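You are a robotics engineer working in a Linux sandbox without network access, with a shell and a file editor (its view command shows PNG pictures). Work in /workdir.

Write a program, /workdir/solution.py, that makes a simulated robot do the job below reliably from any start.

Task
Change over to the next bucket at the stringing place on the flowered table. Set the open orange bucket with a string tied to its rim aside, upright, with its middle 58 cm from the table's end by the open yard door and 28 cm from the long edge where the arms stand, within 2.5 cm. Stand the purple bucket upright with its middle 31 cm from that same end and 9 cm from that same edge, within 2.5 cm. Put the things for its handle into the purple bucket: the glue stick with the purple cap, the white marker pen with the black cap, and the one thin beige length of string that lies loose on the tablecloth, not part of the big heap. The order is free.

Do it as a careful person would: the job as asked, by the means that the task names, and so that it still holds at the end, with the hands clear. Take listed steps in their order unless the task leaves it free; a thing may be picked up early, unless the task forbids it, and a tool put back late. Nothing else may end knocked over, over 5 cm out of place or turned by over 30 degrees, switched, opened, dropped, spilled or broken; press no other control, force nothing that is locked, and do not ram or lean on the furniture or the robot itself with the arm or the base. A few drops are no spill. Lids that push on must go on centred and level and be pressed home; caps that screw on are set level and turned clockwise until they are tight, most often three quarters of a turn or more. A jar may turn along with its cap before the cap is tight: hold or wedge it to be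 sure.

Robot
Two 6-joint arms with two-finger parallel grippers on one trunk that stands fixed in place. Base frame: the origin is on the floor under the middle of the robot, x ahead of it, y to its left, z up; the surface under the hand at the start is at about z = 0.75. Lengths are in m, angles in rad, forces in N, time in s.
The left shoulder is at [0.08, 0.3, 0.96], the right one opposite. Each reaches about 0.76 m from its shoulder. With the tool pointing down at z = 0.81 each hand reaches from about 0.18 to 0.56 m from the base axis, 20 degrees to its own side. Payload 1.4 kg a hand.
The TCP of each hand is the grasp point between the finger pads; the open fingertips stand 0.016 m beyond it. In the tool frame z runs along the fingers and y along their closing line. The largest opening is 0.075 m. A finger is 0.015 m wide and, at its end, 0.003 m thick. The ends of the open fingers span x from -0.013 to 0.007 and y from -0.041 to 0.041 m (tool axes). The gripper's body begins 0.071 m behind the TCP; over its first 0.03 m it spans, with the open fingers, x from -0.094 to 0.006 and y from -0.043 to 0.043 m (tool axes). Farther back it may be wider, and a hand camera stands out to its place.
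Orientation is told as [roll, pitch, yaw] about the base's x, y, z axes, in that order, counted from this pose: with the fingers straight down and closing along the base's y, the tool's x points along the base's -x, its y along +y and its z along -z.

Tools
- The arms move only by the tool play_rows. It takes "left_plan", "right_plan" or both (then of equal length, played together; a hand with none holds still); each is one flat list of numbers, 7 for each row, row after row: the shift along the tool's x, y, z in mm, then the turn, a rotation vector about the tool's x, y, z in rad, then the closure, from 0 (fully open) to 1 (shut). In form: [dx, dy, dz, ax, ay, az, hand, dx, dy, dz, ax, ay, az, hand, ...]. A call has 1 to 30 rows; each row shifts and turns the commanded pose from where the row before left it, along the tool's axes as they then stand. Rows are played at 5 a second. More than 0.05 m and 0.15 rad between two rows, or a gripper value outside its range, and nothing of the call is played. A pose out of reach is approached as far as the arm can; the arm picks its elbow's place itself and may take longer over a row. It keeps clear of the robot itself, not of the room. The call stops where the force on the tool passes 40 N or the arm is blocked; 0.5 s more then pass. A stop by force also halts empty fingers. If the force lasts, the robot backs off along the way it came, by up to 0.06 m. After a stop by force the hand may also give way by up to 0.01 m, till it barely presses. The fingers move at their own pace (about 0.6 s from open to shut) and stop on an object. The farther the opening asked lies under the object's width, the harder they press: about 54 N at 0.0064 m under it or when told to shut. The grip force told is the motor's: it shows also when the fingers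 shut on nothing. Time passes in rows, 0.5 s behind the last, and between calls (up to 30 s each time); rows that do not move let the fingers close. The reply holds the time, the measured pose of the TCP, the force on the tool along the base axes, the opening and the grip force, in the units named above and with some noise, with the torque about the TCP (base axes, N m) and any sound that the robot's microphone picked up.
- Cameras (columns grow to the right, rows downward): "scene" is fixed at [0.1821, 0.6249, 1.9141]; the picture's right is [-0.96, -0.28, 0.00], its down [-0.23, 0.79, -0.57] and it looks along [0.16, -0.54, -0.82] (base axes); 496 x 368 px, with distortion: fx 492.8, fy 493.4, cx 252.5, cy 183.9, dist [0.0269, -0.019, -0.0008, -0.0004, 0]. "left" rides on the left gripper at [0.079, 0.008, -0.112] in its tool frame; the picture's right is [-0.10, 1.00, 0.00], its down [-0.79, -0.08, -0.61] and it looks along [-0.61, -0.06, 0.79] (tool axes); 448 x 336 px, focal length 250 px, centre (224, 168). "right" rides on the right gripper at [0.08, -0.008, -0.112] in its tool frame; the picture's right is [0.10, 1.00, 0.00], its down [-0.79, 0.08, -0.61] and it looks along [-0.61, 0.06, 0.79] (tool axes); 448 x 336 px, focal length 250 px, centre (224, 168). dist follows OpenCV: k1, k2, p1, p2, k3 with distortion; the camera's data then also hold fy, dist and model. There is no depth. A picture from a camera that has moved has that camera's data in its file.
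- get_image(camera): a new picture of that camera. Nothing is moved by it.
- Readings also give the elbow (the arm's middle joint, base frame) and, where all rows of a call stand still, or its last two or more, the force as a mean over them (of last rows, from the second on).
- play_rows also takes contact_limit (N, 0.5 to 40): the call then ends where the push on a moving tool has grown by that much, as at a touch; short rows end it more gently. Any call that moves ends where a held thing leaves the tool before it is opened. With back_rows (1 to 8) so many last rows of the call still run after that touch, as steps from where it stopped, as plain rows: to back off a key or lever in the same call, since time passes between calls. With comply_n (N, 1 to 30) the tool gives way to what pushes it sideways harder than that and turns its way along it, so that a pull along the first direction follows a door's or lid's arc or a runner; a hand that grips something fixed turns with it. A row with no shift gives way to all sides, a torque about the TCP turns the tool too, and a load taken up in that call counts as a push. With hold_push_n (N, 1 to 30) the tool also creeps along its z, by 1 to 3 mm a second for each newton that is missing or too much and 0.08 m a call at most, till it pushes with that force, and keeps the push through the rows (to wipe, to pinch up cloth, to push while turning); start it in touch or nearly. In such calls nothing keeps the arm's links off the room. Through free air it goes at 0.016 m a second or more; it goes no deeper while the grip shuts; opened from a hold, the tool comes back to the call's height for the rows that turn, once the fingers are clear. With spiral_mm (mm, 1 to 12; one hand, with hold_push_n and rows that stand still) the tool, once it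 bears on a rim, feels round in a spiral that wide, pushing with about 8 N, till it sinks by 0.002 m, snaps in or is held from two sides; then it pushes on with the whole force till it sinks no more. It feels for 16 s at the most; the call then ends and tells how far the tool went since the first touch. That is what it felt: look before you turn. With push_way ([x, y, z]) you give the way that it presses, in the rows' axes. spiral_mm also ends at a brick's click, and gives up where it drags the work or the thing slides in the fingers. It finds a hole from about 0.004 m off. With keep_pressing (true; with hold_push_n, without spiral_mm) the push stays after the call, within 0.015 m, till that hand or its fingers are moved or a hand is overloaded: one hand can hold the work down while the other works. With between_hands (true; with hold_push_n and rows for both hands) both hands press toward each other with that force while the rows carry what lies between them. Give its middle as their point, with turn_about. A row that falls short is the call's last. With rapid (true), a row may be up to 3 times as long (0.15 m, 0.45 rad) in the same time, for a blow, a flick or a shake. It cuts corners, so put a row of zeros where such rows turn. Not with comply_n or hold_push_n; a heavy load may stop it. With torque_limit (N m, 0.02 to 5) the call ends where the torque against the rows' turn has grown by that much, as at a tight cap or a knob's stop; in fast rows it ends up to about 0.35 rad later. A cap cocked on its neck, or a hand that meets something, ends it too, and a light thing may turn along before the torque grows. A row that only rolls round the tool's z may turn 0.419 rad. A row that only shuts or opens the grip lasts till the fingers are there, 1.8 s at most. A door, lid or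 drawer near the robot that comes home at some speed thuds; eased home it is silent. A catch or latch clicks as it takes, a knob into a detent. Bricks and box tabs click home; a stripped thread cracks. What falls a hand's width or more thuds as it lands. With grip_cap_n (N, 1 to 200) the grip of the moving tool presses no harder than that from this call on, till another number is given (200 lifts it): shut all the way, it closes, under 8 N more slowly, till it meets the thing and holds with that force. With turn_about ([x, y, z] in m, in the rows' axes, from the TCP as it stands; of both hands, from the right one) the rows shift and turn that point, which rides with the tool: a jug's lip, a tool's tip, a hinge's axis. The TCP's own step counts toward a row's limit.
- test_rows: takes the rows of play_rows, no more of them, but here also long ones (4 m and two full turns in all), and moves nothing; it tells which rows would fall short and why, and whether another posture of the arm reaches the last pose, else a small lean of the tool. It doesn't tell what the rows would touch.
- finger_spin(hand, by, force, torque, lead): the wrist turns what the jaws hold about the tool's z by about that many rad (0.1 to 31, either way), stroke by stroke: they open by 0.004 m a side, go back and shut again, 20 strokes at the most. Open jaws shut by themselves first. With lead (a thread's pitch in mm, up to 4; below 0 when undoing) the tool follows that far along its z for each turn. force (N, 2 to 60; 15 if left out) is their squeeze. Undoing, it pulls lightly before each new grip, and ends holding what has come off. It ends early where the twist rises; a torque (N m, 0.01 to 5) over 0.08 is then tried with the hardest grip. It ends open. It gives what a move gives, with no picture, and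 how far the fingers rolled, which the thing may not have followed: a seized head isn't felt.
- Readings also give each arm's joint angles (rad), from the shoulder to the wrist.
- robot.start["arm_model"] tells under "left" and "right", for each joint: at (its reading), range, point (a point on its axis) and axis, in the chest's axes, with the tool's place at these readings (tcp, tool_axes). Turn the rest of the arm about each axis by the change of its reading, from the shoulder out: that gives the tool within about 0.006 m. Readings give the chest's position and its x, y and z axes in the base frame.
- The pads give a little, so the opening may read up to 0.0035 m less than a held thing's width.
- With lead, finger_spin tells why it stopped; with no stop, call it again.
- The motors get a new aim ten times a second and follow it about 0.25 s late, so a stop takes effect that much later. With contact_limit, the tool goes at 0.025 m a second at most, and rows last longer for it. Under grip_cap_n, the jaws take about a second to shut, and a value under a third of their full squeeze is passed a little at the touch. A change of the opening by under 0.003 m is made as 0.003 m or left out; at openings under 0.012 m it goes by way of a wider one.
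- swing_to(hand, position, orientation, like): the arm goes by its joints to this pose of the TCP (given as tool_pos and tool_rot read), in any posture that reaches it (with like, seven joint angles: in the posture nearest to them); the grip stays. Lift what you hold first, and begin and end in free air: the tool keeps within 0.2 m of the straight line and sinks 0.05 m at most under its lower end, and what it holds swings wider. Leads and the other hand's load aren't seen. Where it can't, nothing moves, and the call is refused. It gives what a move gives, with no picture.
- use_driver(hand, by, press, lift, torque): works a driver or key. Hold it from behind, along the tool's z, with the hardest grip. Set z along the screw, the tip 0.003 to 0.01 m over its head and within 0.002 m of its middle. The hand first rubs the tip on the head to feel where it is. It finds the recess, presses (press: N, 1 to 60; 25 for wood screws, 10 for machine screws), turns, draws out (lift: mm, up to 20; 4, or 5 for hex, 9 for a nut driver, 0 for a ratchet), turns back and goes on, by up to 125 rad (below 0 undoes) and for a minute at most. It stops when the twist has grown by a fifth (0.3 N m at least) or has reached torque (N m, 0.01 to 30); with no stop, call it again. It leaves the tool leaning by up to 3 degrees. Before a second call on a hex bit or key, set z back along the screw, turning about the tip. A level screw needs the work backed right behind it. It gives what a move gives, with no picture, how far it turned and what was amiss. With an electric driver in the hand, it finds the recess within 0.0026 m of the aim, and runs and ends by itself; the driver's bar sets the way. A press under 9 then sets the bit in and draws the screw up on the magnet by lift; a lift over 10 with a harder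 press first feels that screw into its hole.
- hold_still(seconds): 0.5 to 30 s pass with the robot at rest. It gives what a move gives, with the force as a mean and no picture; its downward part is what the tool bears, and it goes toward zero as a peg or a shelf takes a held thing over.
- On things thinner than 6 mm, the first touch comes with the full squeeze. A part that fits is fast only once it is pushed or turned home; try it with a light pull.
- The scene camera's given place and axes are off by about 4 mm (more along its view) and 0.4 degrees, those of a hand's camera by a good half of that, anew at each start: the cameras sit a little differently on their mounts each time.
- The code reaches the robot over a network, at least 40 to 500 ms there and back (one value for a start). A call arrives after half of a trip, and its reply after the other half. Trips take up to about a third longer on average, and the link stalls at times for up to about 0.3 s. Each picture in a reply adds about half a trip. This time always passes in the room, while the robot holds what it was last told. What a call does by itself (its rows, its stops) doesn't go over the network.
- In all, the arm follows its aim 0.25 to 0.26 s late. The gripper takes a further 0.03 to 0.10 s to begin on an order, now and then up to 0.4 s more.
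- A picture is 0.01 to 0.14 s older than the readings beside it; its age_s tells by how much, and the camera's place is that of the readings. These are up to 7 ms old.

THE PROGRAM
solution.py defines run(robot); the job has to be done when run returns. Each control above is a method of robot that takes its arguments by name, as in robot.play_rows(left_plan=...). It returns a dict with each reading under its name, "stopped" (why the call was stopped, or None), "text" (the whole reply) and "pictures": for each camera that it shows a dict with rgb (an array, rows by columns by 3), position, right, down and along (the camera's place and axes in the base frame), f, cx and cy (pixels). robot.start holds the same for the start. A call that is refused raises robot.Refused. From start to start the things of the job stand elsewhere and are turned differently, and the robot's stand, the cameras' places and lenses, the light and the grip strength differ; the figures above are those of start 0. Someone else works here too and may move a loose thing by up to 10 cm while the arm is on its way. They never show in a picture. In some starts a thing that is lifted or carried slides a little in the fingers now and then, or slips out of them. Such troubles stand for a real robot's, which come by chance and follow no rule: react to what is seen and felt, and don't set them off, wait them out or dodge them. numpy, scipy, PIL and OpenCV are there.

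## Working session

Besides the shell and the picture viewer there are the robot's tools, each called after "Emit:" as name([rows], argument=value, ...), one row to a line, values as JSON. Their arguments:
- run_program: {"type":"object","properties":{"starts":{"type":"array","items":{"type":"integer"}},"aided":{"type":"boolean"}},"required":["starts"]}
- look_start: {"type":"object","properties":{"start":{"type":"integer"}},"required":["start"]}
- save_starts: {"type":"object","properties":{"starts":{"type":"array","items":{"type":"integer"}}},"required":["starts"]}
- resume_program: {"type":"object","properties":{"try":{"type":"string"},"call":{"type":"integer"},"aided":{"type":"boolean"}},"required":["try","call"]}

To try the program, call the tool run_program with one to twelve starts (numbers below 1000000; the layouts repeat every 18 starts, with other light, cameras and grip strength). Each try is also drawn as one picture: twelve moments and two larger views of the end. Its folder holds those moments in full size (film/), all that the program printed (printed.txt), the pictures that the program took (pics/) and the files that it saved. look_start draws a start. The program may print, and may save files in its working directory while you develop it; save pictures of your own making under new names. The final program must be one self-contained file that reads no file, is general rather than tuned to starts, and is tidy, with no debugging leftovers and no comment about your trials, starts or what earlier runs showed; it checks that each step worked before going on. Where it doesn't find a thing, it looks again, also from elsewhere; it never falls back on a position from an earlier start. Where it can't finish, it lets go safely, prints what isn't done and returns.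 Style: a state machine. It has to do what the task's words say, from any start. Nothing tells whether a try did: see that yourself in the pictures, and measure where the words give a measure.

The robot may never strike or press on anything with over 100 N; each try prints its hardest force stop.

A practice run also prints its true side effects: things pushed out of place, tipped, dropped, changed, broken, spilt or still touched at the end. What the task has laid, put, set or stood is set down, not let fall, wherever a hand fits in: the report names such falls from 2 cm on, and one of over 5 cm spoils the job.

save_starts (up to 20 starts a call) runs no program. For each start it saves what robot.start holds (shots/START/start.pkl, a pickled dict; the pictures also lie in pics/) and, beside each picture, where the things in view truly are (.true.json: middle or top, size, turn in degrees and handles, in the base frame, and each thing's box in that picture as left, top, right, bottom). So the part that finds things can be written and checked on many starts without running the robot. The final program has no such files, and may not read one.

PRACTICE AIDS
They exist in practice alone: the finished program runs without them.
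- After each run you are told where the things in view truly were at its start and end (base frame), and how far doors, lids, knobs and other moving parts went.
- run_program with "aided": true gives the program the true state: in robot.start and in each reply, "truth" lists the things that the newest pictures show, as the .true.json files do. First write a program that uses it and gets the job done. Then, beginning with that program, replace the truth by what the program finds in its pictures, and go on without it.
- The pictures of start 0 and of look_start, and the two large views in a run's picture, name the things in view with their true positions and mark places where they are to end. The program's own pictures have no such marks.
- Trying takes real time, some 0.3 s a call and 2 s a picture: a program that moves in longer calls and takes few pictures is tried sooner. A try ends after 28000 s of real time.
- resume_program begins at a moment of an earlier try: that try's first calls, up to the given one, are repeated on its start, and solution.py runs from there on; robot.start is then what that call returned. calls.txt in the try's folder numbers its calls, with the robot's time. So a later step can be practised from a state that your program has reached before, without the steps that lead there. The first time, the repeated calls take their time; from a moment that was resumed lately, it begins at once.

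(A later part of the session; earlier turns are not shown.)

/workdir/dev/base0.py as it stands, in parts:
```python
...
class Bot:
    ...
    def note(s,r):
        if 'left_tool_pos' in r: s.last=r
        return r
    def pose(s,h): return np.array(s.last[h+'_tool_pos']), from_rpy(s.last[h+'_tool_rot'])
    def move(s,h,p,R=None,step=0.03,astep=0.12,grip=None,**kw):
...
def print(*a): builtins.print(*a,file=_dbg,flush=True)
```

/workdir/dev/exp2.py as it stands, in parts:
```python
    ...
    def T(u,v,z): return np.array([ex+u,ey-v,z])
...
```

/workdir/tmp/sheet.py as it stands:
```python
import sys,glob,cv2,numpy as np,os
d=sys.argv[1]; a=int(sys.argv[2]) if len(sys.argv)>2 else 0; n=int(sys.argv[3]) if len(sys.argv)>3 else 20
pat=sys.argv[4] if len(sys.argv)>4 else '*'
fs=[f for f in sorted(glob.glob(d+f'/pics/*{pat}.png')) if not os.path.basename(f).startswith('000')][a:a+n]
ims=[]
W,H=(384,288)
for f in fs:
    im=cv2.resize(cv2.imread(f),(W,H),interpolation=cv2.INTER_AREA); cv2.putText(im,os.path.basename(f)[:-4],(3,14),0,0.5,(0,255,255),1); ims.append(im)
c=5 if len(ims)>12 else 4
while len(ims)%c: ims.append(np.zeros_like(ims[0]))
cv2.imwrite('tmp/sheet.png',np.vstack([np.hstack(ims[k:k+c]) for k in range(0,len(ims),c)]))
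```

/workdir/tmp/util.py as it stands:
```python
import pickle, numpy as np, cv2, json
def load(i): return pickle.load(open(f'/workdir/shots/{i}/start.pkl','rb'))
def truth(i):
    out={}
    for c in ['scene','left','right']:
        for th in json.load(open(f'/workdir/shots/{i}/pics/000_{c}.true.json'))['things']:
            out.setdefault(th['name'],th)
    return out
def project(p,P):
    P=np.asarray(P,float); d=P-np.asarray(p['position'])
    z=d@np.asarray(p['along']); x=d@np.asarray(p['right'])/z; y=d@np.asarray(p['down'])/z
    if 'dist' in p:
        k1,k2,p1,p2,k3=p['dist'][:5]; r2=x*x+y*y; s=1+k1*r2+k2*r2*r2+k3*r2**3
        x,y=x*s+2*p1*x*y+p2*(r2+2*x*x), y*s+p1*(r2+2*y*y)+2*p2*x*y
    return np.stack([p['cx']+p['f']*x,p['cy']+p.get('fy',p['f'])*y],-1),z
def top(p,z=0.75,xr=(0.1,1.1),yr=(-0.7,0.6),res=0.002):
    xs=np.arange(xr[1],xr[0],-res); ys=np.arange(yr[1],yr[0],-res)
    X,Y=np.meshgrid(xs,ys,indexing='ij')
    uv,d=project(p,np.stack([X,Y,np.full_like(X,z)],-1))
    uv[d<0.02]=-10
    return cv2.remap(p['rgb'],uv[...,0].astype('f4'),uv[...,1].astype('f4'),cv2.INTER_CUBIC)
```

View /workdir/tmp/sheet.png

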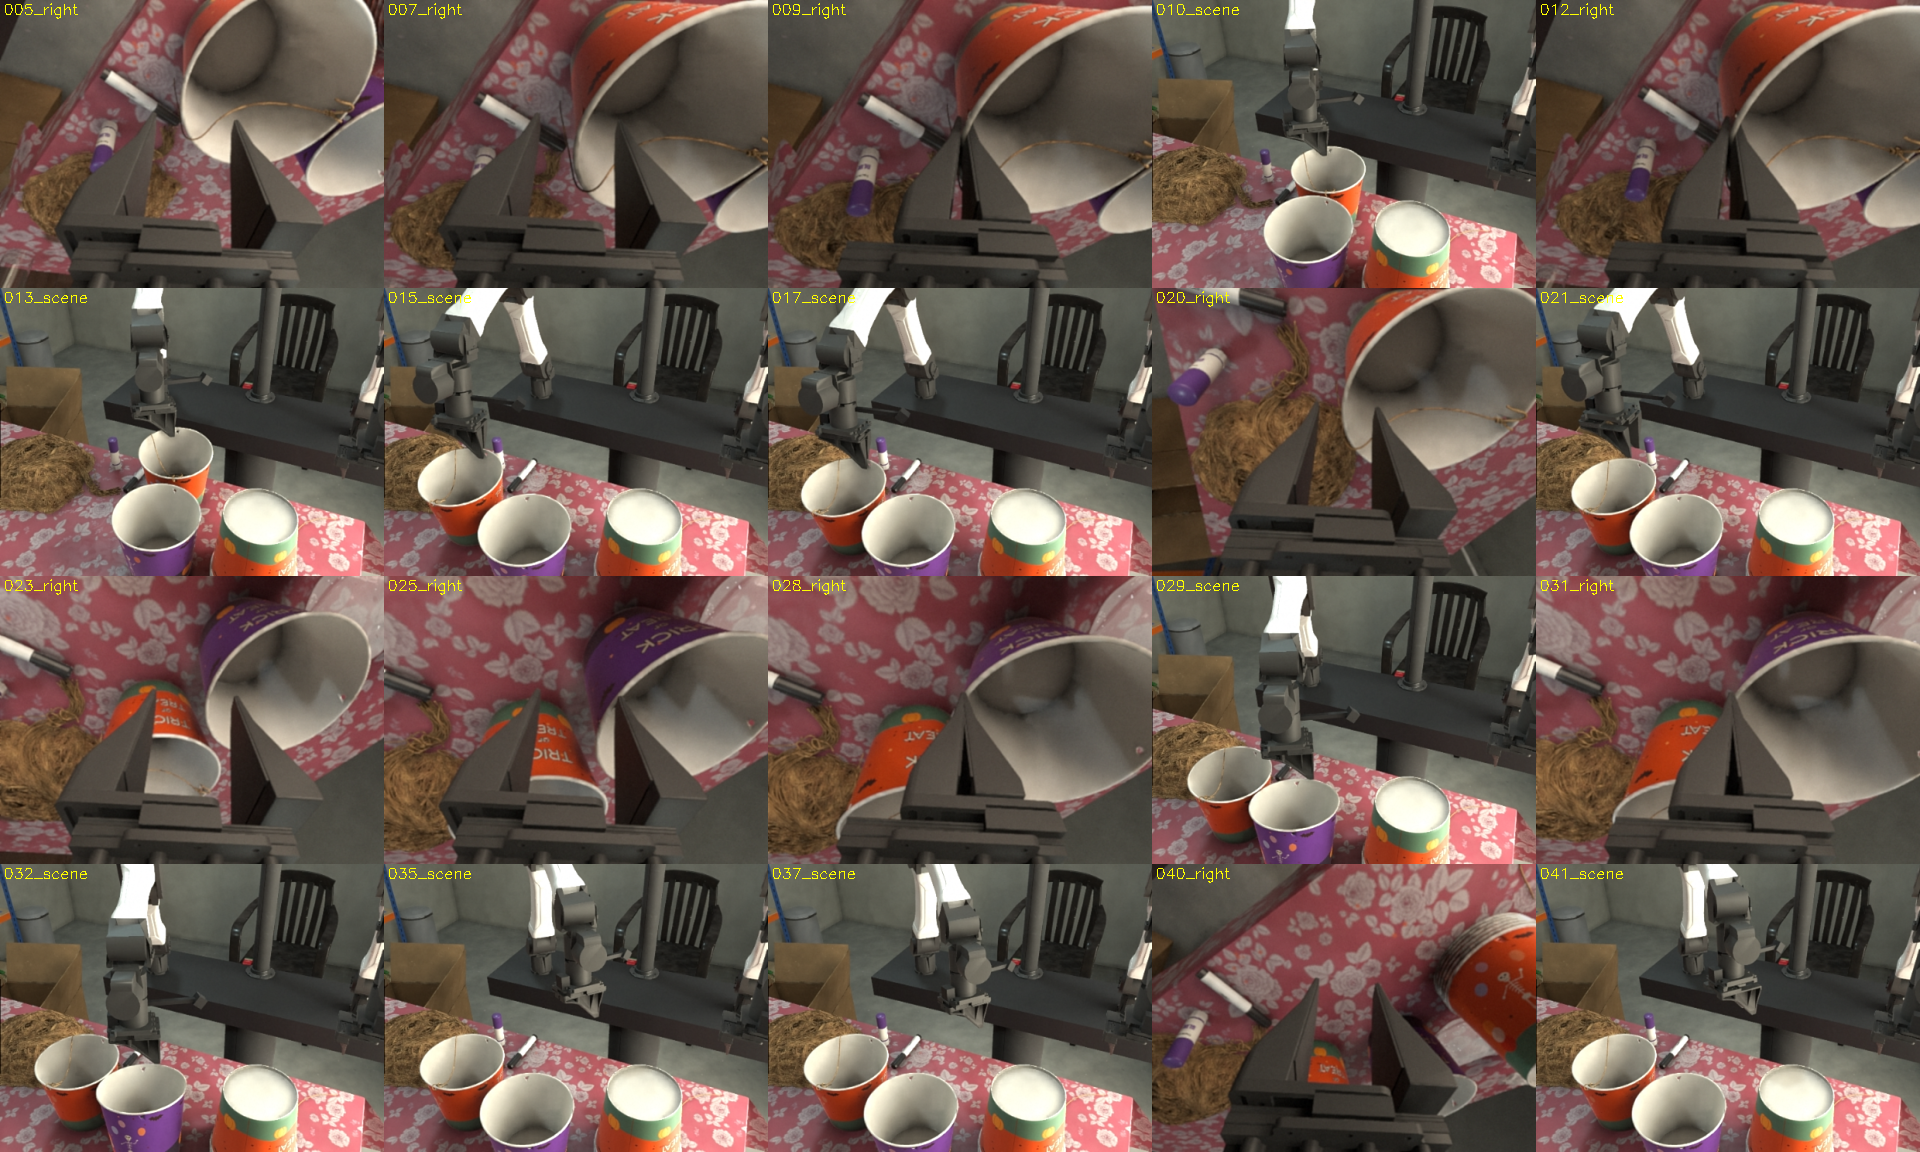

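Emit:
save_starts(starts=[100,101,102,103,104,105,106,107,108,109,110,111,112,113,114,115,116,117,118,119])

```text
shots/100: start.pkl, pics/000_scene.true.json, pics/000_right.true.json, pics/000_left.true.json
shots/101: start.pkl, pics/000_scene.true.json, pics/000_right.true.json, pics/000_left.true.json
shots/102: start.pkl, pics/000_scene.true.json, pics/000_right.true.json, pics/000_left.true.json
shots/103: start.pkl, pics/000_scene.true.json, pics/000_right.true.json, pics/000_left.true.json
shots/104: start.pkl, pics/000_scene.true.json, pics/000_right.true.json, pics/000_left.true.json
shots/105: start.pkl, pics/000_scene.true.json, pics/000_right.true.json, pics/000_left.true.json
shots/106: start.pkl, pics/000_scene.true.json, pics/000_right.true.json, pics/000_left.true.json
shots/107: start.pkl, pics/000_scene.true.json, pics/000_right.true.json, pics/000_left.true.json
shots/108: start.pkl, pics/000_scene.true.json, pics/000_right.true.json, pics/000_left.true.json
shots/109: start.pkl, pics/000_scene.true.json, pics/000_right.true.json, pics/000_left.true.json
shots/110: start.pkl, pics/000_scene.true.json, pics/000_right.true.json, pics/000_left.true.json
shots/111: start.pkl, pics/000_scene.true.json, pics/000_right.true.json, pics/000_left.true.json
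shots/112: start.pkl, pics/000_scene.true.json, pics/000_right.true.json, pics/000_left.true.json
shots/113: start.pkl, pics/000_scene.true.json, pics/000_right.true.json, pics/000_left.true.json
shots/114: start.pkl, pics/000_scene.true.json, pics/000_right.true.json, pics/000_left.true.json
shots/115: start.pkl, pics/000_scene.true.json, pics/000_right.true.json, pics/000_left.true.json
shots/116: start.pkl, pics/000_scene.true.json, pics/000_right.true.json, pics/000_left.true.json
shots/117: start.pkl, pics/000_scene.true.json, pics/000_right.true.json, pics/000_left.true.json
shots/118: start.pkl, pics/000_scene.true.json, pics/000_right.true.json, pics/000_left.true.json
shots/119: start.pkl, pics/000_scene.true.json, pics/000_right.true.json, pics/000_left.true.json
```

Emit:
save_starts(starts=[200,201,202,203,204,205,206,207,208,209,210,211,212,213,214,215,216,217,218,219])

```text
shots/200: start.pkl, pics/000_scene.true.json, pics/000_right.true.json, pics/000_left.true.json
shots/201: start.pkl, pics/000_scene.true.json, pics/000_right.true.json, pics/000_left.true.json
shots/202: start.pkl, pics/000_scene.true.json, pics/000_right.true.json, pics/000_left.true.json
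shots/203: start.pkl, pics/000_scene.true.json, pics/000_right.true.json, pics/000_left.true.json
shots/204: start.pkl, pics/000_scene.true.json, pics/000_right.true.json, pics/000_left.true.json
shots/205: start.pkl, pics/000_scene.true.json, pics/000_right.true.json, pics/000_left.true.json
shots/206: start.pkl, pics/000_scene.true.json, pics/000_right.true.json, pics/000_left.true.json
shots/207: start.pkl, pics/000_scene.true.json, pics/000_right.true.json, pics/000_left.true.json
shots/208: start.pkl, pics/000_scene.true.json, pics/000_right.true.json, pics/000_left.true.json
shots/209: start.pkl, pics/000_scene.true.json, pics/000_right.true.json, pics/000_left.true.json
shots/210: start.pkl, pics/000_scene.true.json, pics/000_right.true.json, pics/000_left.true.json
shots/211: start.pkl, pics/000_scene.true.json, pics/000_right.true.json, pics/000_left.true.json
shots/212: start.pkl, pics/000_scene.true.json, pics/000_right.true.json, pics/000_left.true.json
shots/213: start.pkl, pics/000_scene.true.json, pics/000_right.true.json, pics/000_left.true.json
shots/214: start.pkl, pics/000_scene.true.json, pics/000_right.true.json, pics/000_left.true.json
shots/215: start.pkl, pics/000_scene.true.json, pics/000_right.true.json, pics/000_left.true.json
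shots/216: start.pkl, pics/000_scene.true.json, pics/000_right.true.json, pics/000_left.true.json
shots/217: start.pkl, pics/000_scene.true.json, pics/000_right.true.json, pics/000_left.true.json
shots/218: start.pkl, pics/000_scene.true.json, pics/000_right.true.json, pics/000_left.true.json
shots/219: start.pkl, pics/000_scene.true.json, pics/000_right.true.json, pics/000_left.true.json
```

```bash
cd /workdir; grep -h STOP runs/005_start7/dbg.txt; cat > tmp/col.py <<'E'
import sys,os; sys.path.insert(0,'tmp')
from util import *
S=sorted(int(d) for d in os.listdir('shots'))
rows={k:[] for k in ['red','flower','purple','orange','inside','heap','cap','hred','hflower']}
def ch(px): 
    px=np.asarray(px,float)+4; return np.stack([np.log(px[...,0]/px[...,1]),np.log(px[...,2]/px[...,1]),px.max(-1)],-1)
def samp(p,P):
    uv,_=project(p,P); uv=np.round(uv).astype(int); ok=(uv[:,0]>=0)&(uv[:,0]<496)&(uv[:,1]>=0)&(uv[:,1]<368)
    return ch(p['rgb'][uv[ok,1],uv[ok,0]])
def cloth(rgb):
    c=ch(cv2.GaussianBlur(rgb,(0,0),1)); m=(c[...,0]>0.3)&(c[...,1]>-0.05)&(c[...,1]<c[...,0]*0.6)&(c[...,2]>40)
    near=cv2.blur(m.astype('f4'),(25,25))>0.5
    v=c[near]; o=np.argsort(v[:,0]); return np.median(v[o[int(len(o)*.6):]],0),np.median(v[o[:int(len(o)*.1)]],0)
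cams=[]
for i in S:
    s=load(i); p=s['pictures']['scene']; t=truth(i); pb=np.array(t['paper bucket']['centre']); ob=np.array(t['paper bucket with a string']['centre'])
    cams.append((i%18,i,np.round(p['position'],2).tolist(),p['f'],t['glue stick']['centre'][:2],ob[:2].tolist()))
    r,f=cloth(p['rgb']); rows['red'].append(r); rows['flower'].append(f)
    for c in('left','right'):
        r,f=cloth(s['pictures'][c]['rgb']); rows['hred'].append(r); rows['hflower'].append(f)
    def wall(c,z):
        a=np.arctan2(*(p['position']-c)[1::-1])+np.linspace(-1,1,15); r=0.083-(0.9-z)*.15
        return np.stack([c[0]+r*np.cos(a),c[1]+r*np.sin(a),0*a+z],-1)
    if i%18!=10: rows['purple'].append(np.median(samp(p,wall(pb,.85)),0))
    v=samp(p,wall(ob,.87)); rows['orange'].append(v[np.argsort(v[:,0])[-3]])
    rows['inside'].append(np.median(samp(p,[[pb[0]+dx,pb[1]+dy,.9] for dx in(-.04,0,.04) for dy in(-.04,0,.04)]),0))
    if i%18!=14: rows['heap'].append(np.median(samp(p,[[pb[0]-.08+dx,pb[1]-.44+dy,.79] for dx in(-.03,0,.03) for dy in(-.04,0,.04)]),0))
for k,v in rows.items():
    v=np.array(v)
    if len(v): print(k,'\n',np.round(np.nanpercentile(v,[0,10,50,90,100],axis=0).T,2))
for c in sorted(cams)[:14]: print(c)
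E
python3 tmp/col.py 2>/dev/null
```

```text
STOP stopped in row 6 (left hand): the force on the tool changed by as much as was asked; the commanded pose now lies on the row's line, as far along as the tool got
red 
 [[5.100e-01 5.600e-01 6.000e-01 6.400e-01 6.700e-01]
 [2.000e-02 4.000e-02 9.000e-02 1.300e-01 1.700e-01]
 [9.400e+01 1.097e+02 1.395e+02 1.683e+02 2.100e+02]]
flower 
 [[ 1.000e-01  1.500e-01  1.700e-01  2.000e-01  2.100e-01]
 [-5.000e-02 -3.000e-02  2.000e-02  6.000e-02  8.000e-02]
 [ 1.240e+02  1.381e+02  1.610e+02  1.912e+02  2.260e+02]]
purple 
 [[8.000e-02 3.600e-01 5.300e-01 6.300e-01 6.600e-01]
 [6.000e-02 2.500e-01 5.000e-01 6.800e-01 7.500e-01]
 [5.900e+01 7.430e+01 8.450e+01 1.034e+02 1.590e+02]]
orange 
 [[ 2.000e-01  9.100e-01  1.060e+00  1.120e+00  1.200e+00]
 [-8.400e-01 -7.600e-01 -5.700e-01 -2.900e-01 -6.000e-02]
 [ 6.200e+01  8.670e+01  1.440e+02  2.278e+02  2.580e+02]]
inside 
 [[-3.000e-02  2.000e-02  6.000e-02  1.000e-01  1.300e-01]
 [-1.500e-01 -1.200e-01 -7.000e-02 -3.000e-02  0.000e+00]
 [ 8.200e+01  1.027e+02  1.240e+02  1.569e+02  2.130e+02]]
heap 
 [[ 8.0000e-02  2.3000e-01  2.6000e-01  3.2000e-01  3.5000e-01]
 [-4.8000e-01 -4.3000e-01 -3.7000e-01 -3.1000e-01 -2.0000e-02]
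 [ 4.1000e+01  8.5900e+01  1.0925e+02  1.3140e+02  1.6900e+02]]
hred 
 [[5.300e-01 5.900e-01 6.400e-01 7.100e-01 7.600e-01]
 [0.000e+00 5.000e-02 1.100e-01 1.600e-01 2.700e-01]
 [9.500e+01 1.125e+02 1.440e+02 1.790e+02 2.050e+02]]
hflower 
 [[ 1.10e-01  1.60e-01  1.90e-01  2.30e-01  3.10e-01]
 [-7.00e-02 -3.00e-02  2.00e-02  6.00e-02  1.60e-01]
 [ 1.14e+02  1.49e+02  1.67e+02  1.95e+02  2.20e+02]]
(0, 0, [0.18, 0.62, 1.91], 492.8, [0.374, -0.281], [0.4, -0.092])
(0, 108, [0.93, 0.2, 1.55], 492.8, [0.374, -0.281], [0.4, -0.092])
(0, 216, [0.95, 0.16, 1.54], 492.8, [0.374, -0.281], [0.4, -0.092])
(1, 1, [0.89, 0.26, 1.55], 492.8, [0.263, -0.231], [0.295, 0.01])
(1, 109, [1.21, 0.4, 1.66], 492.8, [0.263, -0.231], [0.295, 0.01])
(1, 217, [0.87, 0.34, 1.53], 492.8, [0.263, -0.231], [0.295, 0.01])
(2, 2, [1.1, 0.26, 1.89], 492.8, [0.355, -0.25], [0.415, -0.04])
(2, 110, [0.91, 0.03, 1.63], 469.9, [0.355, -0.25], [0.415, -0.04])
(2, 200, [1.3, 0.26, 1.69], 492.8, [0.355, -0.25], [0.415, -0.04])
(2, 218, [1.28, 0.39, 1.65], 492.8, [0.355, -0.25], [0.415, -0.04])
(3, 3, [1.1, 0.41, 1.78], 492.8, [0.282, -0.235], [0.315, 0.01])
(3, 111, [0.97, 0.3, 1.42], 492.8, [0.282, -0.235], [0.315, 0.01])
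(3, 201, [1.04, 0.27, 1.89], 492.8, [0.282, -0.235], [0.315, 0.01])
(3, 219, [1.1, 0.48, 1.74], 492.8, [0.282, -0.235], [0.315, 0.01])
```

```bash
cd /workdir; cat > tmp/fing.py <<'E'
import sys,os; sys.path.insert(0,'tmp')
from util import *
from scipy.spatial.transform import Rotation
S=sorted(int(d) for d in os.listdir('shots'))
out=[]
for c in('right','left'):
    ims=np.array([load(i)['pictures'][c]['rgb'] for i in S]).astype('f4')
    f=(np.log(ims[...,1]+4)+np.abs(np.log((ims[...,0]+4)/(ims[...,1]+4)))*2)
    med=np.median(f,0); im=np.clip((med-3.4)*110,0,255).astype('u1')
    K=4; im=cv2.cvtColor(cv2.resize(im[100:300],None,fx=K,fy=K,interpolation=cv2.INTER_CUBIC),cv2.COLOR_GRAY2BGR)
    s=load(0); p=s['pictures'][c]; R=Rotation.from_euler('xyz',s[c+'_tool_rot']).as_matrix()@np.diag([-1,1,-1]); t=np.array(s[c+'_tool_pos'])
    print(c,R.T@(p['position']-t))
    def px(q): u=project(p,t+R@np.array(q))[0]; return (int((u[0]+.5)*K),int((u[1]-100+.5)*K))
    h=0.0375
    for sg in(1,-1):
        for L,col in (([(0.007,h,0.016),(-0.013,h,0.016),(-0.06,h,-0.05)],(0,0,255)),([(0.007,h+.003,0.016),(0.004,h+.033,-0.055)],(0,255,0)),([(0.007,h,0.016),(0.004,h,-0.055)],(255,0,0))):
            for a,b in zip(L,L[1:]): cv2.line(im,px((a[0],sg*a[1],a[2])),px((b[0],sg*b[1],b[2])),col,1)
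    for x in range(0,448,20): cv2.putText(im,str(x),(x*K,12),0,0.4,(0,255,255),1); cv2.line(im,(x*K,14),(x*K,24),(0,255,255),1)
    out.append(im[:680])
    # silhouette rows
    for v in (128,132,136,140,144,150,160,170,180,200):
        m=med[v]<4.65; e=np.nonzero(np.diff(m.astype(int)))[0]+0.5; print(v,e)
cv2.imwrite('tmp/fing.png',cv2.resize(np.vstack(out),None,fx=.75,fy=.75,interpolation=cv2.INTER_AREA))
E
python3 tmp/fing.py
```

```text
right [ 0.0800188  -0.00796285 -0.11236799]
128 []
132 [152.5 158.5]
136 [148.5 159.5]
140 [145.5 159.5]
144 [141.5 159.5 286.5 293.5]
150 [137.5 159.5 284.5 298.5]
160 [126.5 157.5 283.5 304.5]
170 [113.5 156.5 282.5 313.5]
180 [100.5 155.5 282.5 323.5]
200 [ 74.5 152.5 282.5 345.5 423.5 426.5]
left [ 0.07943917  0.00729217 -0.11218883]
128 [336.5 379.5 380.5 382.5]
132 [289.5 296.5 332.5 382.5]
136 [288.5 299.5 325.5 326.5 330.5 383.5]
140 [288.5 303.5 322.5 323.5 324.5 386.5 387.5 389.5 399.5 403.5]
144 [153.5 158.5 288.5 307.5 321.5 397.5 398.5 410.5]
150 [148.5 160.5 288.5 417.5]
160 [141.5 163.5 290.5 429.5 430.5 431.5]
170 [134.5 163.5 290.5 444.5 446.5]
180 [123.5 163.5 291.5]
200 [101.5 162.5 294.5]
```

View /workdir/tmp/fing.png

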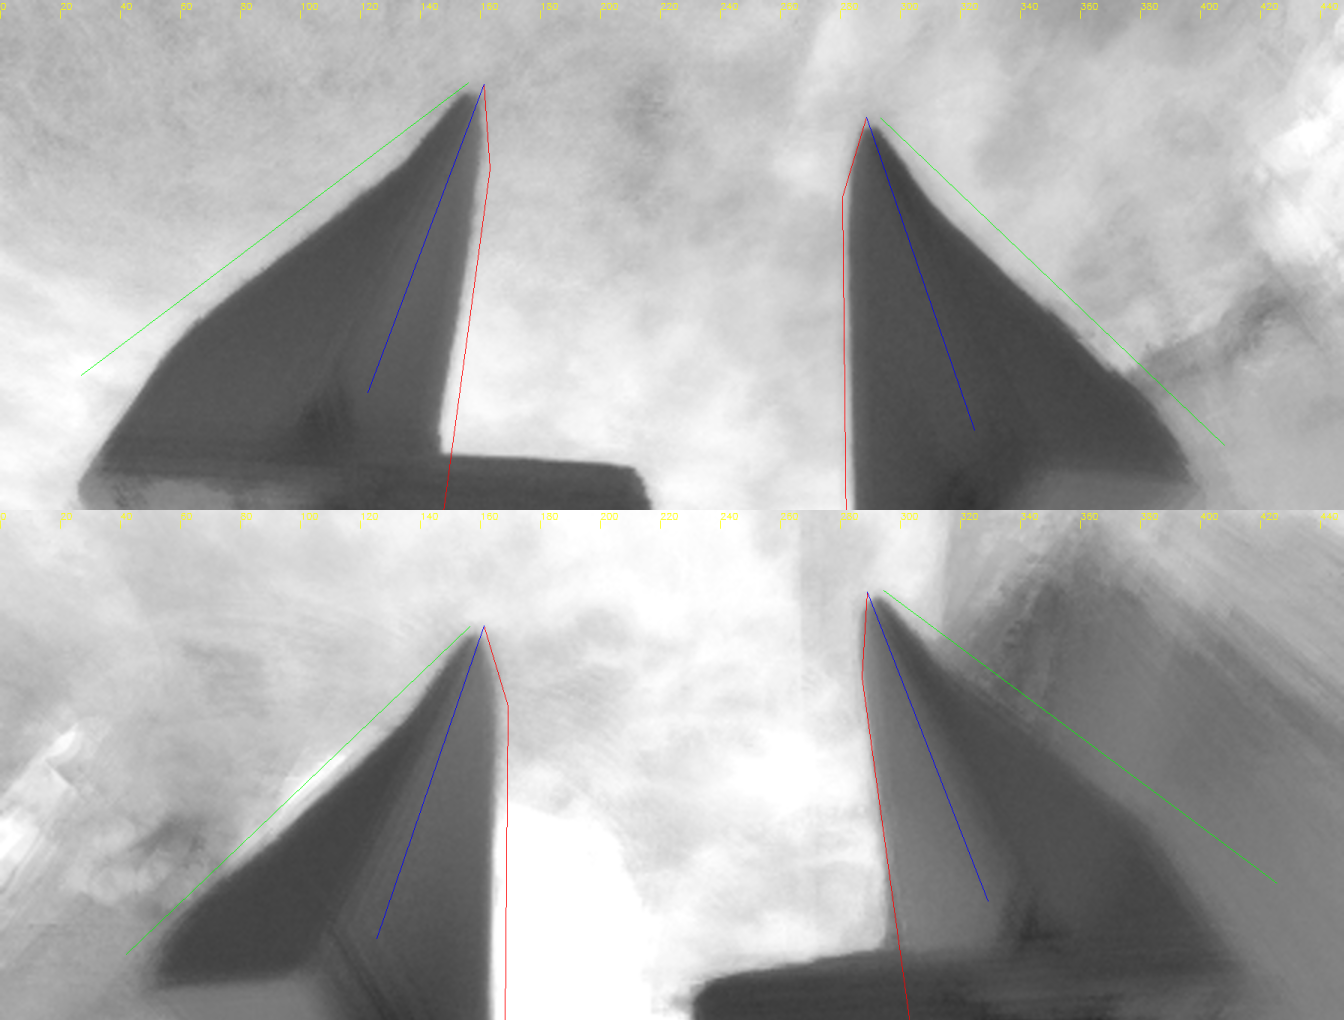

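```bash
cd /workdir; cat > tmp/fing2.py <<'E'
import sys,os; sys.path.insert(0,'tmp')
from util import *
from scipy.spatial.transform import Rotation
from scipy.ndimage import map_coordinates
S=sorted(int(d) for d in os.listdir('shots'))
pts=[(0.001,0.016),(-0.006,0.014),(-0.014,0.008),(-0.025,-0.003),(-0.04,-0.022),(0.005,0.013),(0.005,0.006),(0.005,-0.002),(0.005,-0.012),(0.005,-0.024),(0.005,-0.034)]
for c in('right','left'):
    ims=np.array([load(i)['pictures'][c]['rgb'] for i in S]).astype('f4')
    med=np.median(np.log(ims[...,1]+4)+np.abs(np.log((ims[...,0]+4)/(ims[...,1]+4)))*2,0)
    s=load(0); p=s['pictures'][c]; R=Rotation.from_euler('xyz',s[c+'_tool_rot']).as_matrix()@np.diag([-1,1,-1]); t=np.array(s[c+'_tool_pos'])
    for sg in(1,-1):
        o=[]
        for k,(x,z) in enumerate(pts):
            ys=np.arange(-.004,.004,.0001) if k<5 else np.arange(0,.03,.0001)
            uv=project(p,t+np.stack([0*ys+x,sg*(.0375+ys),0*ys+z],-1)@R.T)[0]
            v=map_coordinates(cv2.GaussianBlur(med,(0,0),1),uv.T[::-1],order=3); g=np.gradient(v)*(-1 if k<5 else 1)
            o.append(round(ys[g.argmax()]*1000,1))
        xs=np.arange(0,.012,.0001); uv=project(p,t+np.stack([xs,0*xs+sg*.0395,0*xs+.016],-1)@R.T)[0]
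        v=map_coordinates(cv2.GaussianBlur(med,(0,0),1),uv.T[::-1],order=3)
        print(c,sg,np.array(o),'tipx',xs[np.gradient(v).argmax()])
E
python3 tmp/fing2.py
```

```text
right 1 [-0.1 -0.4 -0.   0.7  1.4  3.3  4.6  5.8  8.4 13.6 18.9] tipx 0.0047
right -1 [ 1.2  0.8  1.6  1.9  2.8  4.8  6.   7.5 10.  14.8 18.9] tipx 0.0048000000000000004
left 1 [-0.9 -1.2 -0.6 -0.4 -1.2  4.1  5.3  6.5 10.3 14.6 18.3] tipx 0.0056
left -1 [ 1.4  0.7  1.4  2.2  2.9  4.9  6.2  7.7  9.3 14.7 19.1] tipx 0.0053
```

```bash
cd /workdir; python3 tmp/sheet.py runs/005_start7 20 12
```

```text
(no output)
```

View /workdir/tmp/sheet.png

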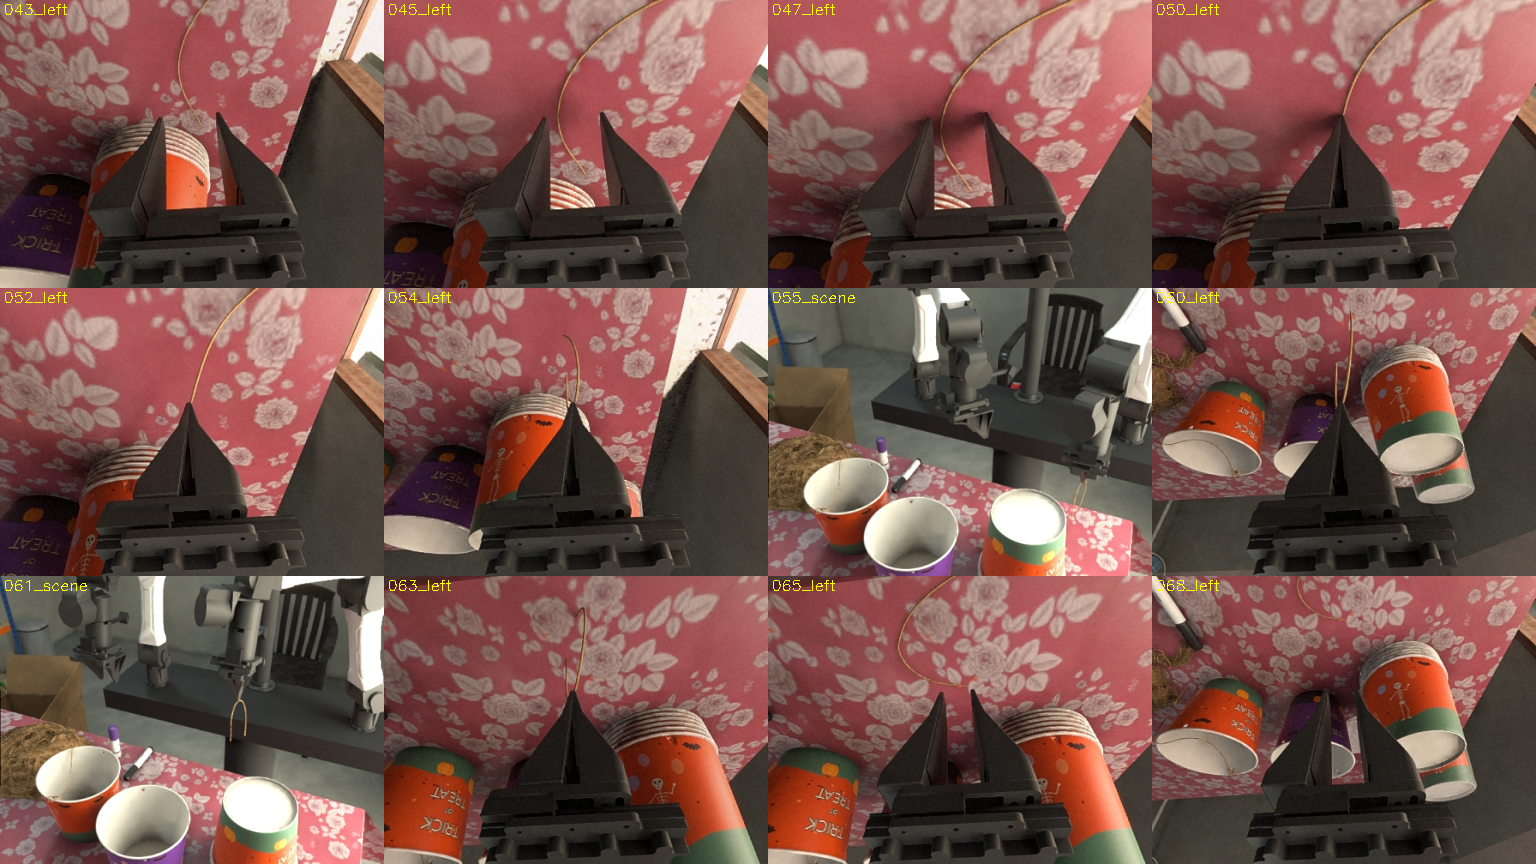

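```bash
cd /workdir; ls; ls dev tmp runs; cat dev/base0.py; cat tmp/util.py; cat tmp/reg.py; cat tmp/sheet.py
```

```text
dev
pics
runs
shots
solution.py
start0
tmp
dev:
base0.py
exp1.py
exp2.py

runs:
002_start10
003_start7
004_start10
004_start17
004_start4
004_start7
005_start7

tmp:
col.py
fing.png
fing.py
fing2.py
geo.png
geo.py
h_left.png
h_right.png
hands.py
m0.png
m1.png
m2.png
mont.py
reg.py
sheet.png
sheet.py
tops.png
tops.py
util.py
import numpy as np, pickle, cv2
from scipy.spatial.transform import Rotation
DOWN = np.diag([-1.0, 1.0, -1.0])
def rot(v): return Rotation.from_rotvec(np.asarray(v,float)).as_matrix()
def rotvec(R): return Rotation.from_matrix(R).as_rotvec()
def from_rpy(a): return Rotation.from_euler('xyz', a).as_matrix() @ DOWN
def to_rpy(R): return Rotation.from_matrix(R @ DOWN).as_euler('xyz')
def att(yaw, pitch=0, roll=0):
    """yaw about z, outward pitch (fingers point ahead)"""
    return from_rpy([np.radians(roll), -np.radians(pitch), np.radians(yaw)])
class Bot:
    def __init__(s, robot):
        s.r=robot; s.last=robot.start; s.grip={'left':0,'right':0}; s.log=[]; s.truth=robot.start.get('truth')
    def note(s,r):
        if 'left_tool_pos' in r: s.last=r
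        return r
    def pose(s,h): return np.array(s.last[h+'_tool_pos']), from_rpy(s.last[h+'_tool_rot'])
    def move(s,h,p,R=None,step=0.03,astep=0.12,grip=None,**kw):
        p0,R0=s.pose(h); R=R0 if R is None else R; p=np.array(p,float)
        if grip is not None: s.grip[h]=grip
        w=rotvec(R0.T@R); n=int(max(1,np.ceil(np.linalg.norm(p-p0)/step),np.ceil(np.linalg.norm(w)/astep)))
        rows=[]
        for i in range(n):
            Ri=R0@rot(w*i/n); rows.append(list(Ri.T@(p-p0)/n*1000)+list(w/n)+[s.grip[h]])
        for k in range(0,n,30):
            r=s.note(s.r.play_rows(**{h+'_plan':[float(x) for row in rows[k:k+30] for x in row]},**kw))
            if r['stopped']: print('STOP',r['stopped']); break
        q,Q=s.pose(h)
        print(h,'to',np.round(p,3),'err',np.round((q-p)*1000,1),np.round(np.degrees(rotvec(Q@R.T)),1),'F',r[h+'_force'],'q',r[h+'_joint angles'],'gap',r[h+'_finger_gap'])
        return r
    def hand(s,h,g,n=1,**kw):
        s.grip[h]=g
        r=s.note(s.r.play_rows(**{h+'_plan':[0,0,0,0,0,0,g]*n},**kw)); print(h,'grip',g,r[h+'_finger_gap'],r[h+'_finger_force'],r[h+'_force'],r['stopped']); return r
    def pic(s,c,tag=''):
        r=s.r.get_image(camera=c); s.truth=r.get('truth'); p=r['pictures'][c]
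        s.log.append(dict(cam=c,tag=tag,pic=p,state={k:v for k,v in s.last.items() if k not in('pictures','text','truth')},truth=s.truth)); return p
    def save(s): pickle.dump(dict(start=s.r.start,log=s.log),open('log.pkl','wb'))
    def thing(s,name):
        return [t for t in s.truth if t['name']==name]
import builtins
_dbg=open('dbg.txt','w')
def print(*a): builtins.print(*a,file=_dbg,flush=True)
import pickle, numpy as np, cv2, json
def load(i): return pickle.load(open(f'/workdir/shots/{i}/start.pkl','rb'))
def truth(i):
    out={}
    for c in ['scene','left','right']:
        for th in json.load(open(f'/workdir/shots/{i}/pics/000_{c}.true.json'))['things']:
            out.setdefault(th['name'],th)
    return out
def project(p,P):
    P=np.asarray(P,float); d=P-np.asarray(p['position'])
    z=d@np.asarray(p['along']); x=d@np.asarray(p['right'])/z; y=d@np.asarray(p['down'])/z
    if 'dist' in p:
        k1,k2,p1,p2,k3=p['dist'][:5]; r2=x*x+y*y; s=1+k1*r2+k2*r2*r2+k3*r2**3
        x,y=x*s+2*p1*x*y+p2*(r2+2*x*x), y*s+p1*(r2+2*y*y)+2*p2*x*y
    return np.stack([p['cx']+p['f']*x,p['cy']+p.get('fy',p['f'])*y],-1),z
def top(p,z=0.75,xr=(0.1,1.1),yr=(-0.7,0.6),res=0.002):
    xs=np.arange(xr[1],xr[0],-res); ys=np.arange(yr[1],yr[0],-res)
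    X,Y=np.meshgrid(xs,ys,indexing='ij')
    uv,d=project(p,np.stack([X,Y,np.full_like(X,z)],-1))
    uv[d<0.02]=-10
    return cv2.remap(p['rgb'],uv[...,0].astype('f4'),uv[...,1].astype('f4'),cv2.INTER_CUBIC)
import sys; sys.path.insert(0,'tmp')
from util import *
from scipy.spatial.transform import Rotation
from scipy.optimize import least_squares
RES=0.002
def rot(v): return Rotation.from_rotvec(np.asarray(v,float)).as_matrix()
def feat(rgb):
    f=cv2.GaussianBlur(rgb.astype('f4'),(0,0),0.7)+4
    return np.log(f[...,1]/f[...,0])
def clothmask(rgb):
    hsv=cv2.cvtColor(cv2.GaussianBlur(rgb,(0,0),1.0),cv2.COLOR_RGB2HSV).astype('f4')
    h=(hsv[...,0]*2+180)%360-180
    red=(h>-35)&(h<3)&(hsv[...,1]>70)&(hsv[...,2]>35)
    return red
def grid(xr,yr):
    X,Y=np.meshgrid(np.arange(xr[0],xr[1],RES),np.arange(yr[0],yr[1],RES),indexing='ij')
    return np.stack([X,Y,np.full_like(X,0.75)],-1)
G=grid((0.1,1.0),(-0.7,0.6))
def rect(p,img,G=G,interp=cv2.INTER_LINEAR):
    uv,d=project(p,G); uv[d<0.02]=-10
    h,w=img.shape[:2]
    ok=(uv[...,0]>2)&(uv[...,0]<w-3)&(uv[...,1]>2)&(uv[...,1]<h-3)
    return cv2.remap(img,uv[...,0].astype('f4'),uv[...,1].astype('f4'),interp),ok
def moved(p,x,about):
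    R=rot(x[3:]); q=dict(p); q['position']=about+R@(p['position']-about)+x[:3]
    for k in('right','down','along'): q[k]=R@p[k]
    return q
def register(p,M,Mok,about,verbose=False):
    F=cv2.GaussianBlur(feat(p['rgb']),(0,0),1.0); red=clothmask(p['rgb']).astype('f4')
    x=np.zeros(6); H=12
    for it,S in enumerate([25,8,4]):
        q=moved(p,x,about)
        A,ok=rect(q,F); Rm,_=rect(q,red)
        dist=np.linalg.norm(G-q['position'],axis=-1); ok&=dist<3.0*(q['position'][2]-0.75)
        okf=cv2.blur(ok.astype('f4'),(2*H+1,)*2)>0.99; rf=cv2.blur(Rm,(2*H+1,)*2)>0.3
        P=[];U=[]
        for i in range(H+S,A.shape[0]-H-S,8):
            for j in range(H+S,A.shape[1]-H-S,8):
                if not(okf[i,j] and rf[i,j] and Mok[i,j]): continue
                t=A[i-H:i+H+1,j-H:j+H+1]
                if t.std()<0.03: continue
                c=cv2.matchTemplate(M[i-H-S:i+H+S+1,j-H-S:j+H+S+1],t,cv2.TM_CCOEFF_NORMED)
                a,b=np.unravel_index(c.argmax(),c.shape)
                if c[a,b]<0.75 or a in(0,2*S) or b in(0,2*S): continue
                da=0.5*(c[a-1,b]-c[a+1,b])/(c[a-1,b]-2*c[a,b]+c[a+1,b]); db=0.5*(c[a,b-1]-c[a,b+1])/(c[a,b-1]-2*c[a,b]+c[a,b+1])
                P.append(G[i,j]+[(a-S+da)*RES,(b-S+db)*RES,0]); U.append(G[i,j])
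        if len(P)<6: return None
        P=np.array(P); D=np.array(U)-q['position']; D=D@rot(x[3:])
        def res(y):
            c=about+rot(y[3:])@(p['position']-about)+y[:3]; d=D@rot(y[3:]).T
            return (c+d*((0.75-c[2])/d[:,2:])-P)[:,:2]
        for sc in ([0.02,0.006,0.002] if it==0 else [0.002,0.001]):
            x=least_squares(lambda y:np.r_[res(y).ravel(),y[:3]*0.02,y[3:]*0.002],x,loss='cauchy',f_scale=sc,x_scale=[.01]*3+[.05]*3).x
        e=np.linalg.norm(res(x),axis=1)
    return x,len(P),int((e<0.002).sum()),np.median(e)
if __name__=='__main__':
  for d in sys.argv[1:]:
    L=pickle.load(open(d+'/log.pkl','rb')); sc=L['log'][-1]['pic']
    M,Mok=rect(sc,feat(sc['rgb']),interp=cv2.INTER_CUBIC)
    print(d)
    for e in L['log'][:-1]:
        h=e['cam']; st=e['state']; tp=np.array(st[h+'_tool_pos'])
        r=register(e['pic'],M,Mok,tp)
        if r is None: print(h,'fail'); continue
        x=r[0]; Rt=Rotation.from_euler('xyz',st[h+'_tool_rot']).as_matrix()@np.diag([-1,1,-1])
        print(h[0],np.round(tp,2),'dp',np.round(x[:3]*1000).astype(int),'dR',np.round(np.degrees(x[3:]),1),'tool',np.round(np.degrees(Rt.T@x[3:]),1),r[1:3],round(r[3]*1000,1))
import sys,glob,cv2,numpy as np,os
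d=sys.argv[1]; a=int(sys.argv[2]) if len(sys.argv)>2 else 0; n=int(sys.argv[3]) if len(sys.argv)>3 else 20
pat=sys.argv[4] if len(sys.argv)>4 else '*'
fs=[f for f in sorted(glob.glob(d+f'/pics/*{pat}.png')) if not os.path.basename(f).startswith('000')][a:a+n]
ims=[]
W,H=(384,288)
for f in fs:
    im=cv2.resize(cv2.imread(f),(W,H),interpolation=cv2.INTER_AREA); cv2.putText(im,os.path.basename(f)[:-4],(3,14),0,0.5,(0,255,255),1); ims.append(im)
c=5 if len(ims)>12 else 4
while len(ims)%c: ims.append(np.zeros_like(ims[0]))
cv2.imwrite('tmp/sheet.png',np.vstack([np.hstack(ims[k:k+c]) for k in range(0,len(ims),c)]))
```

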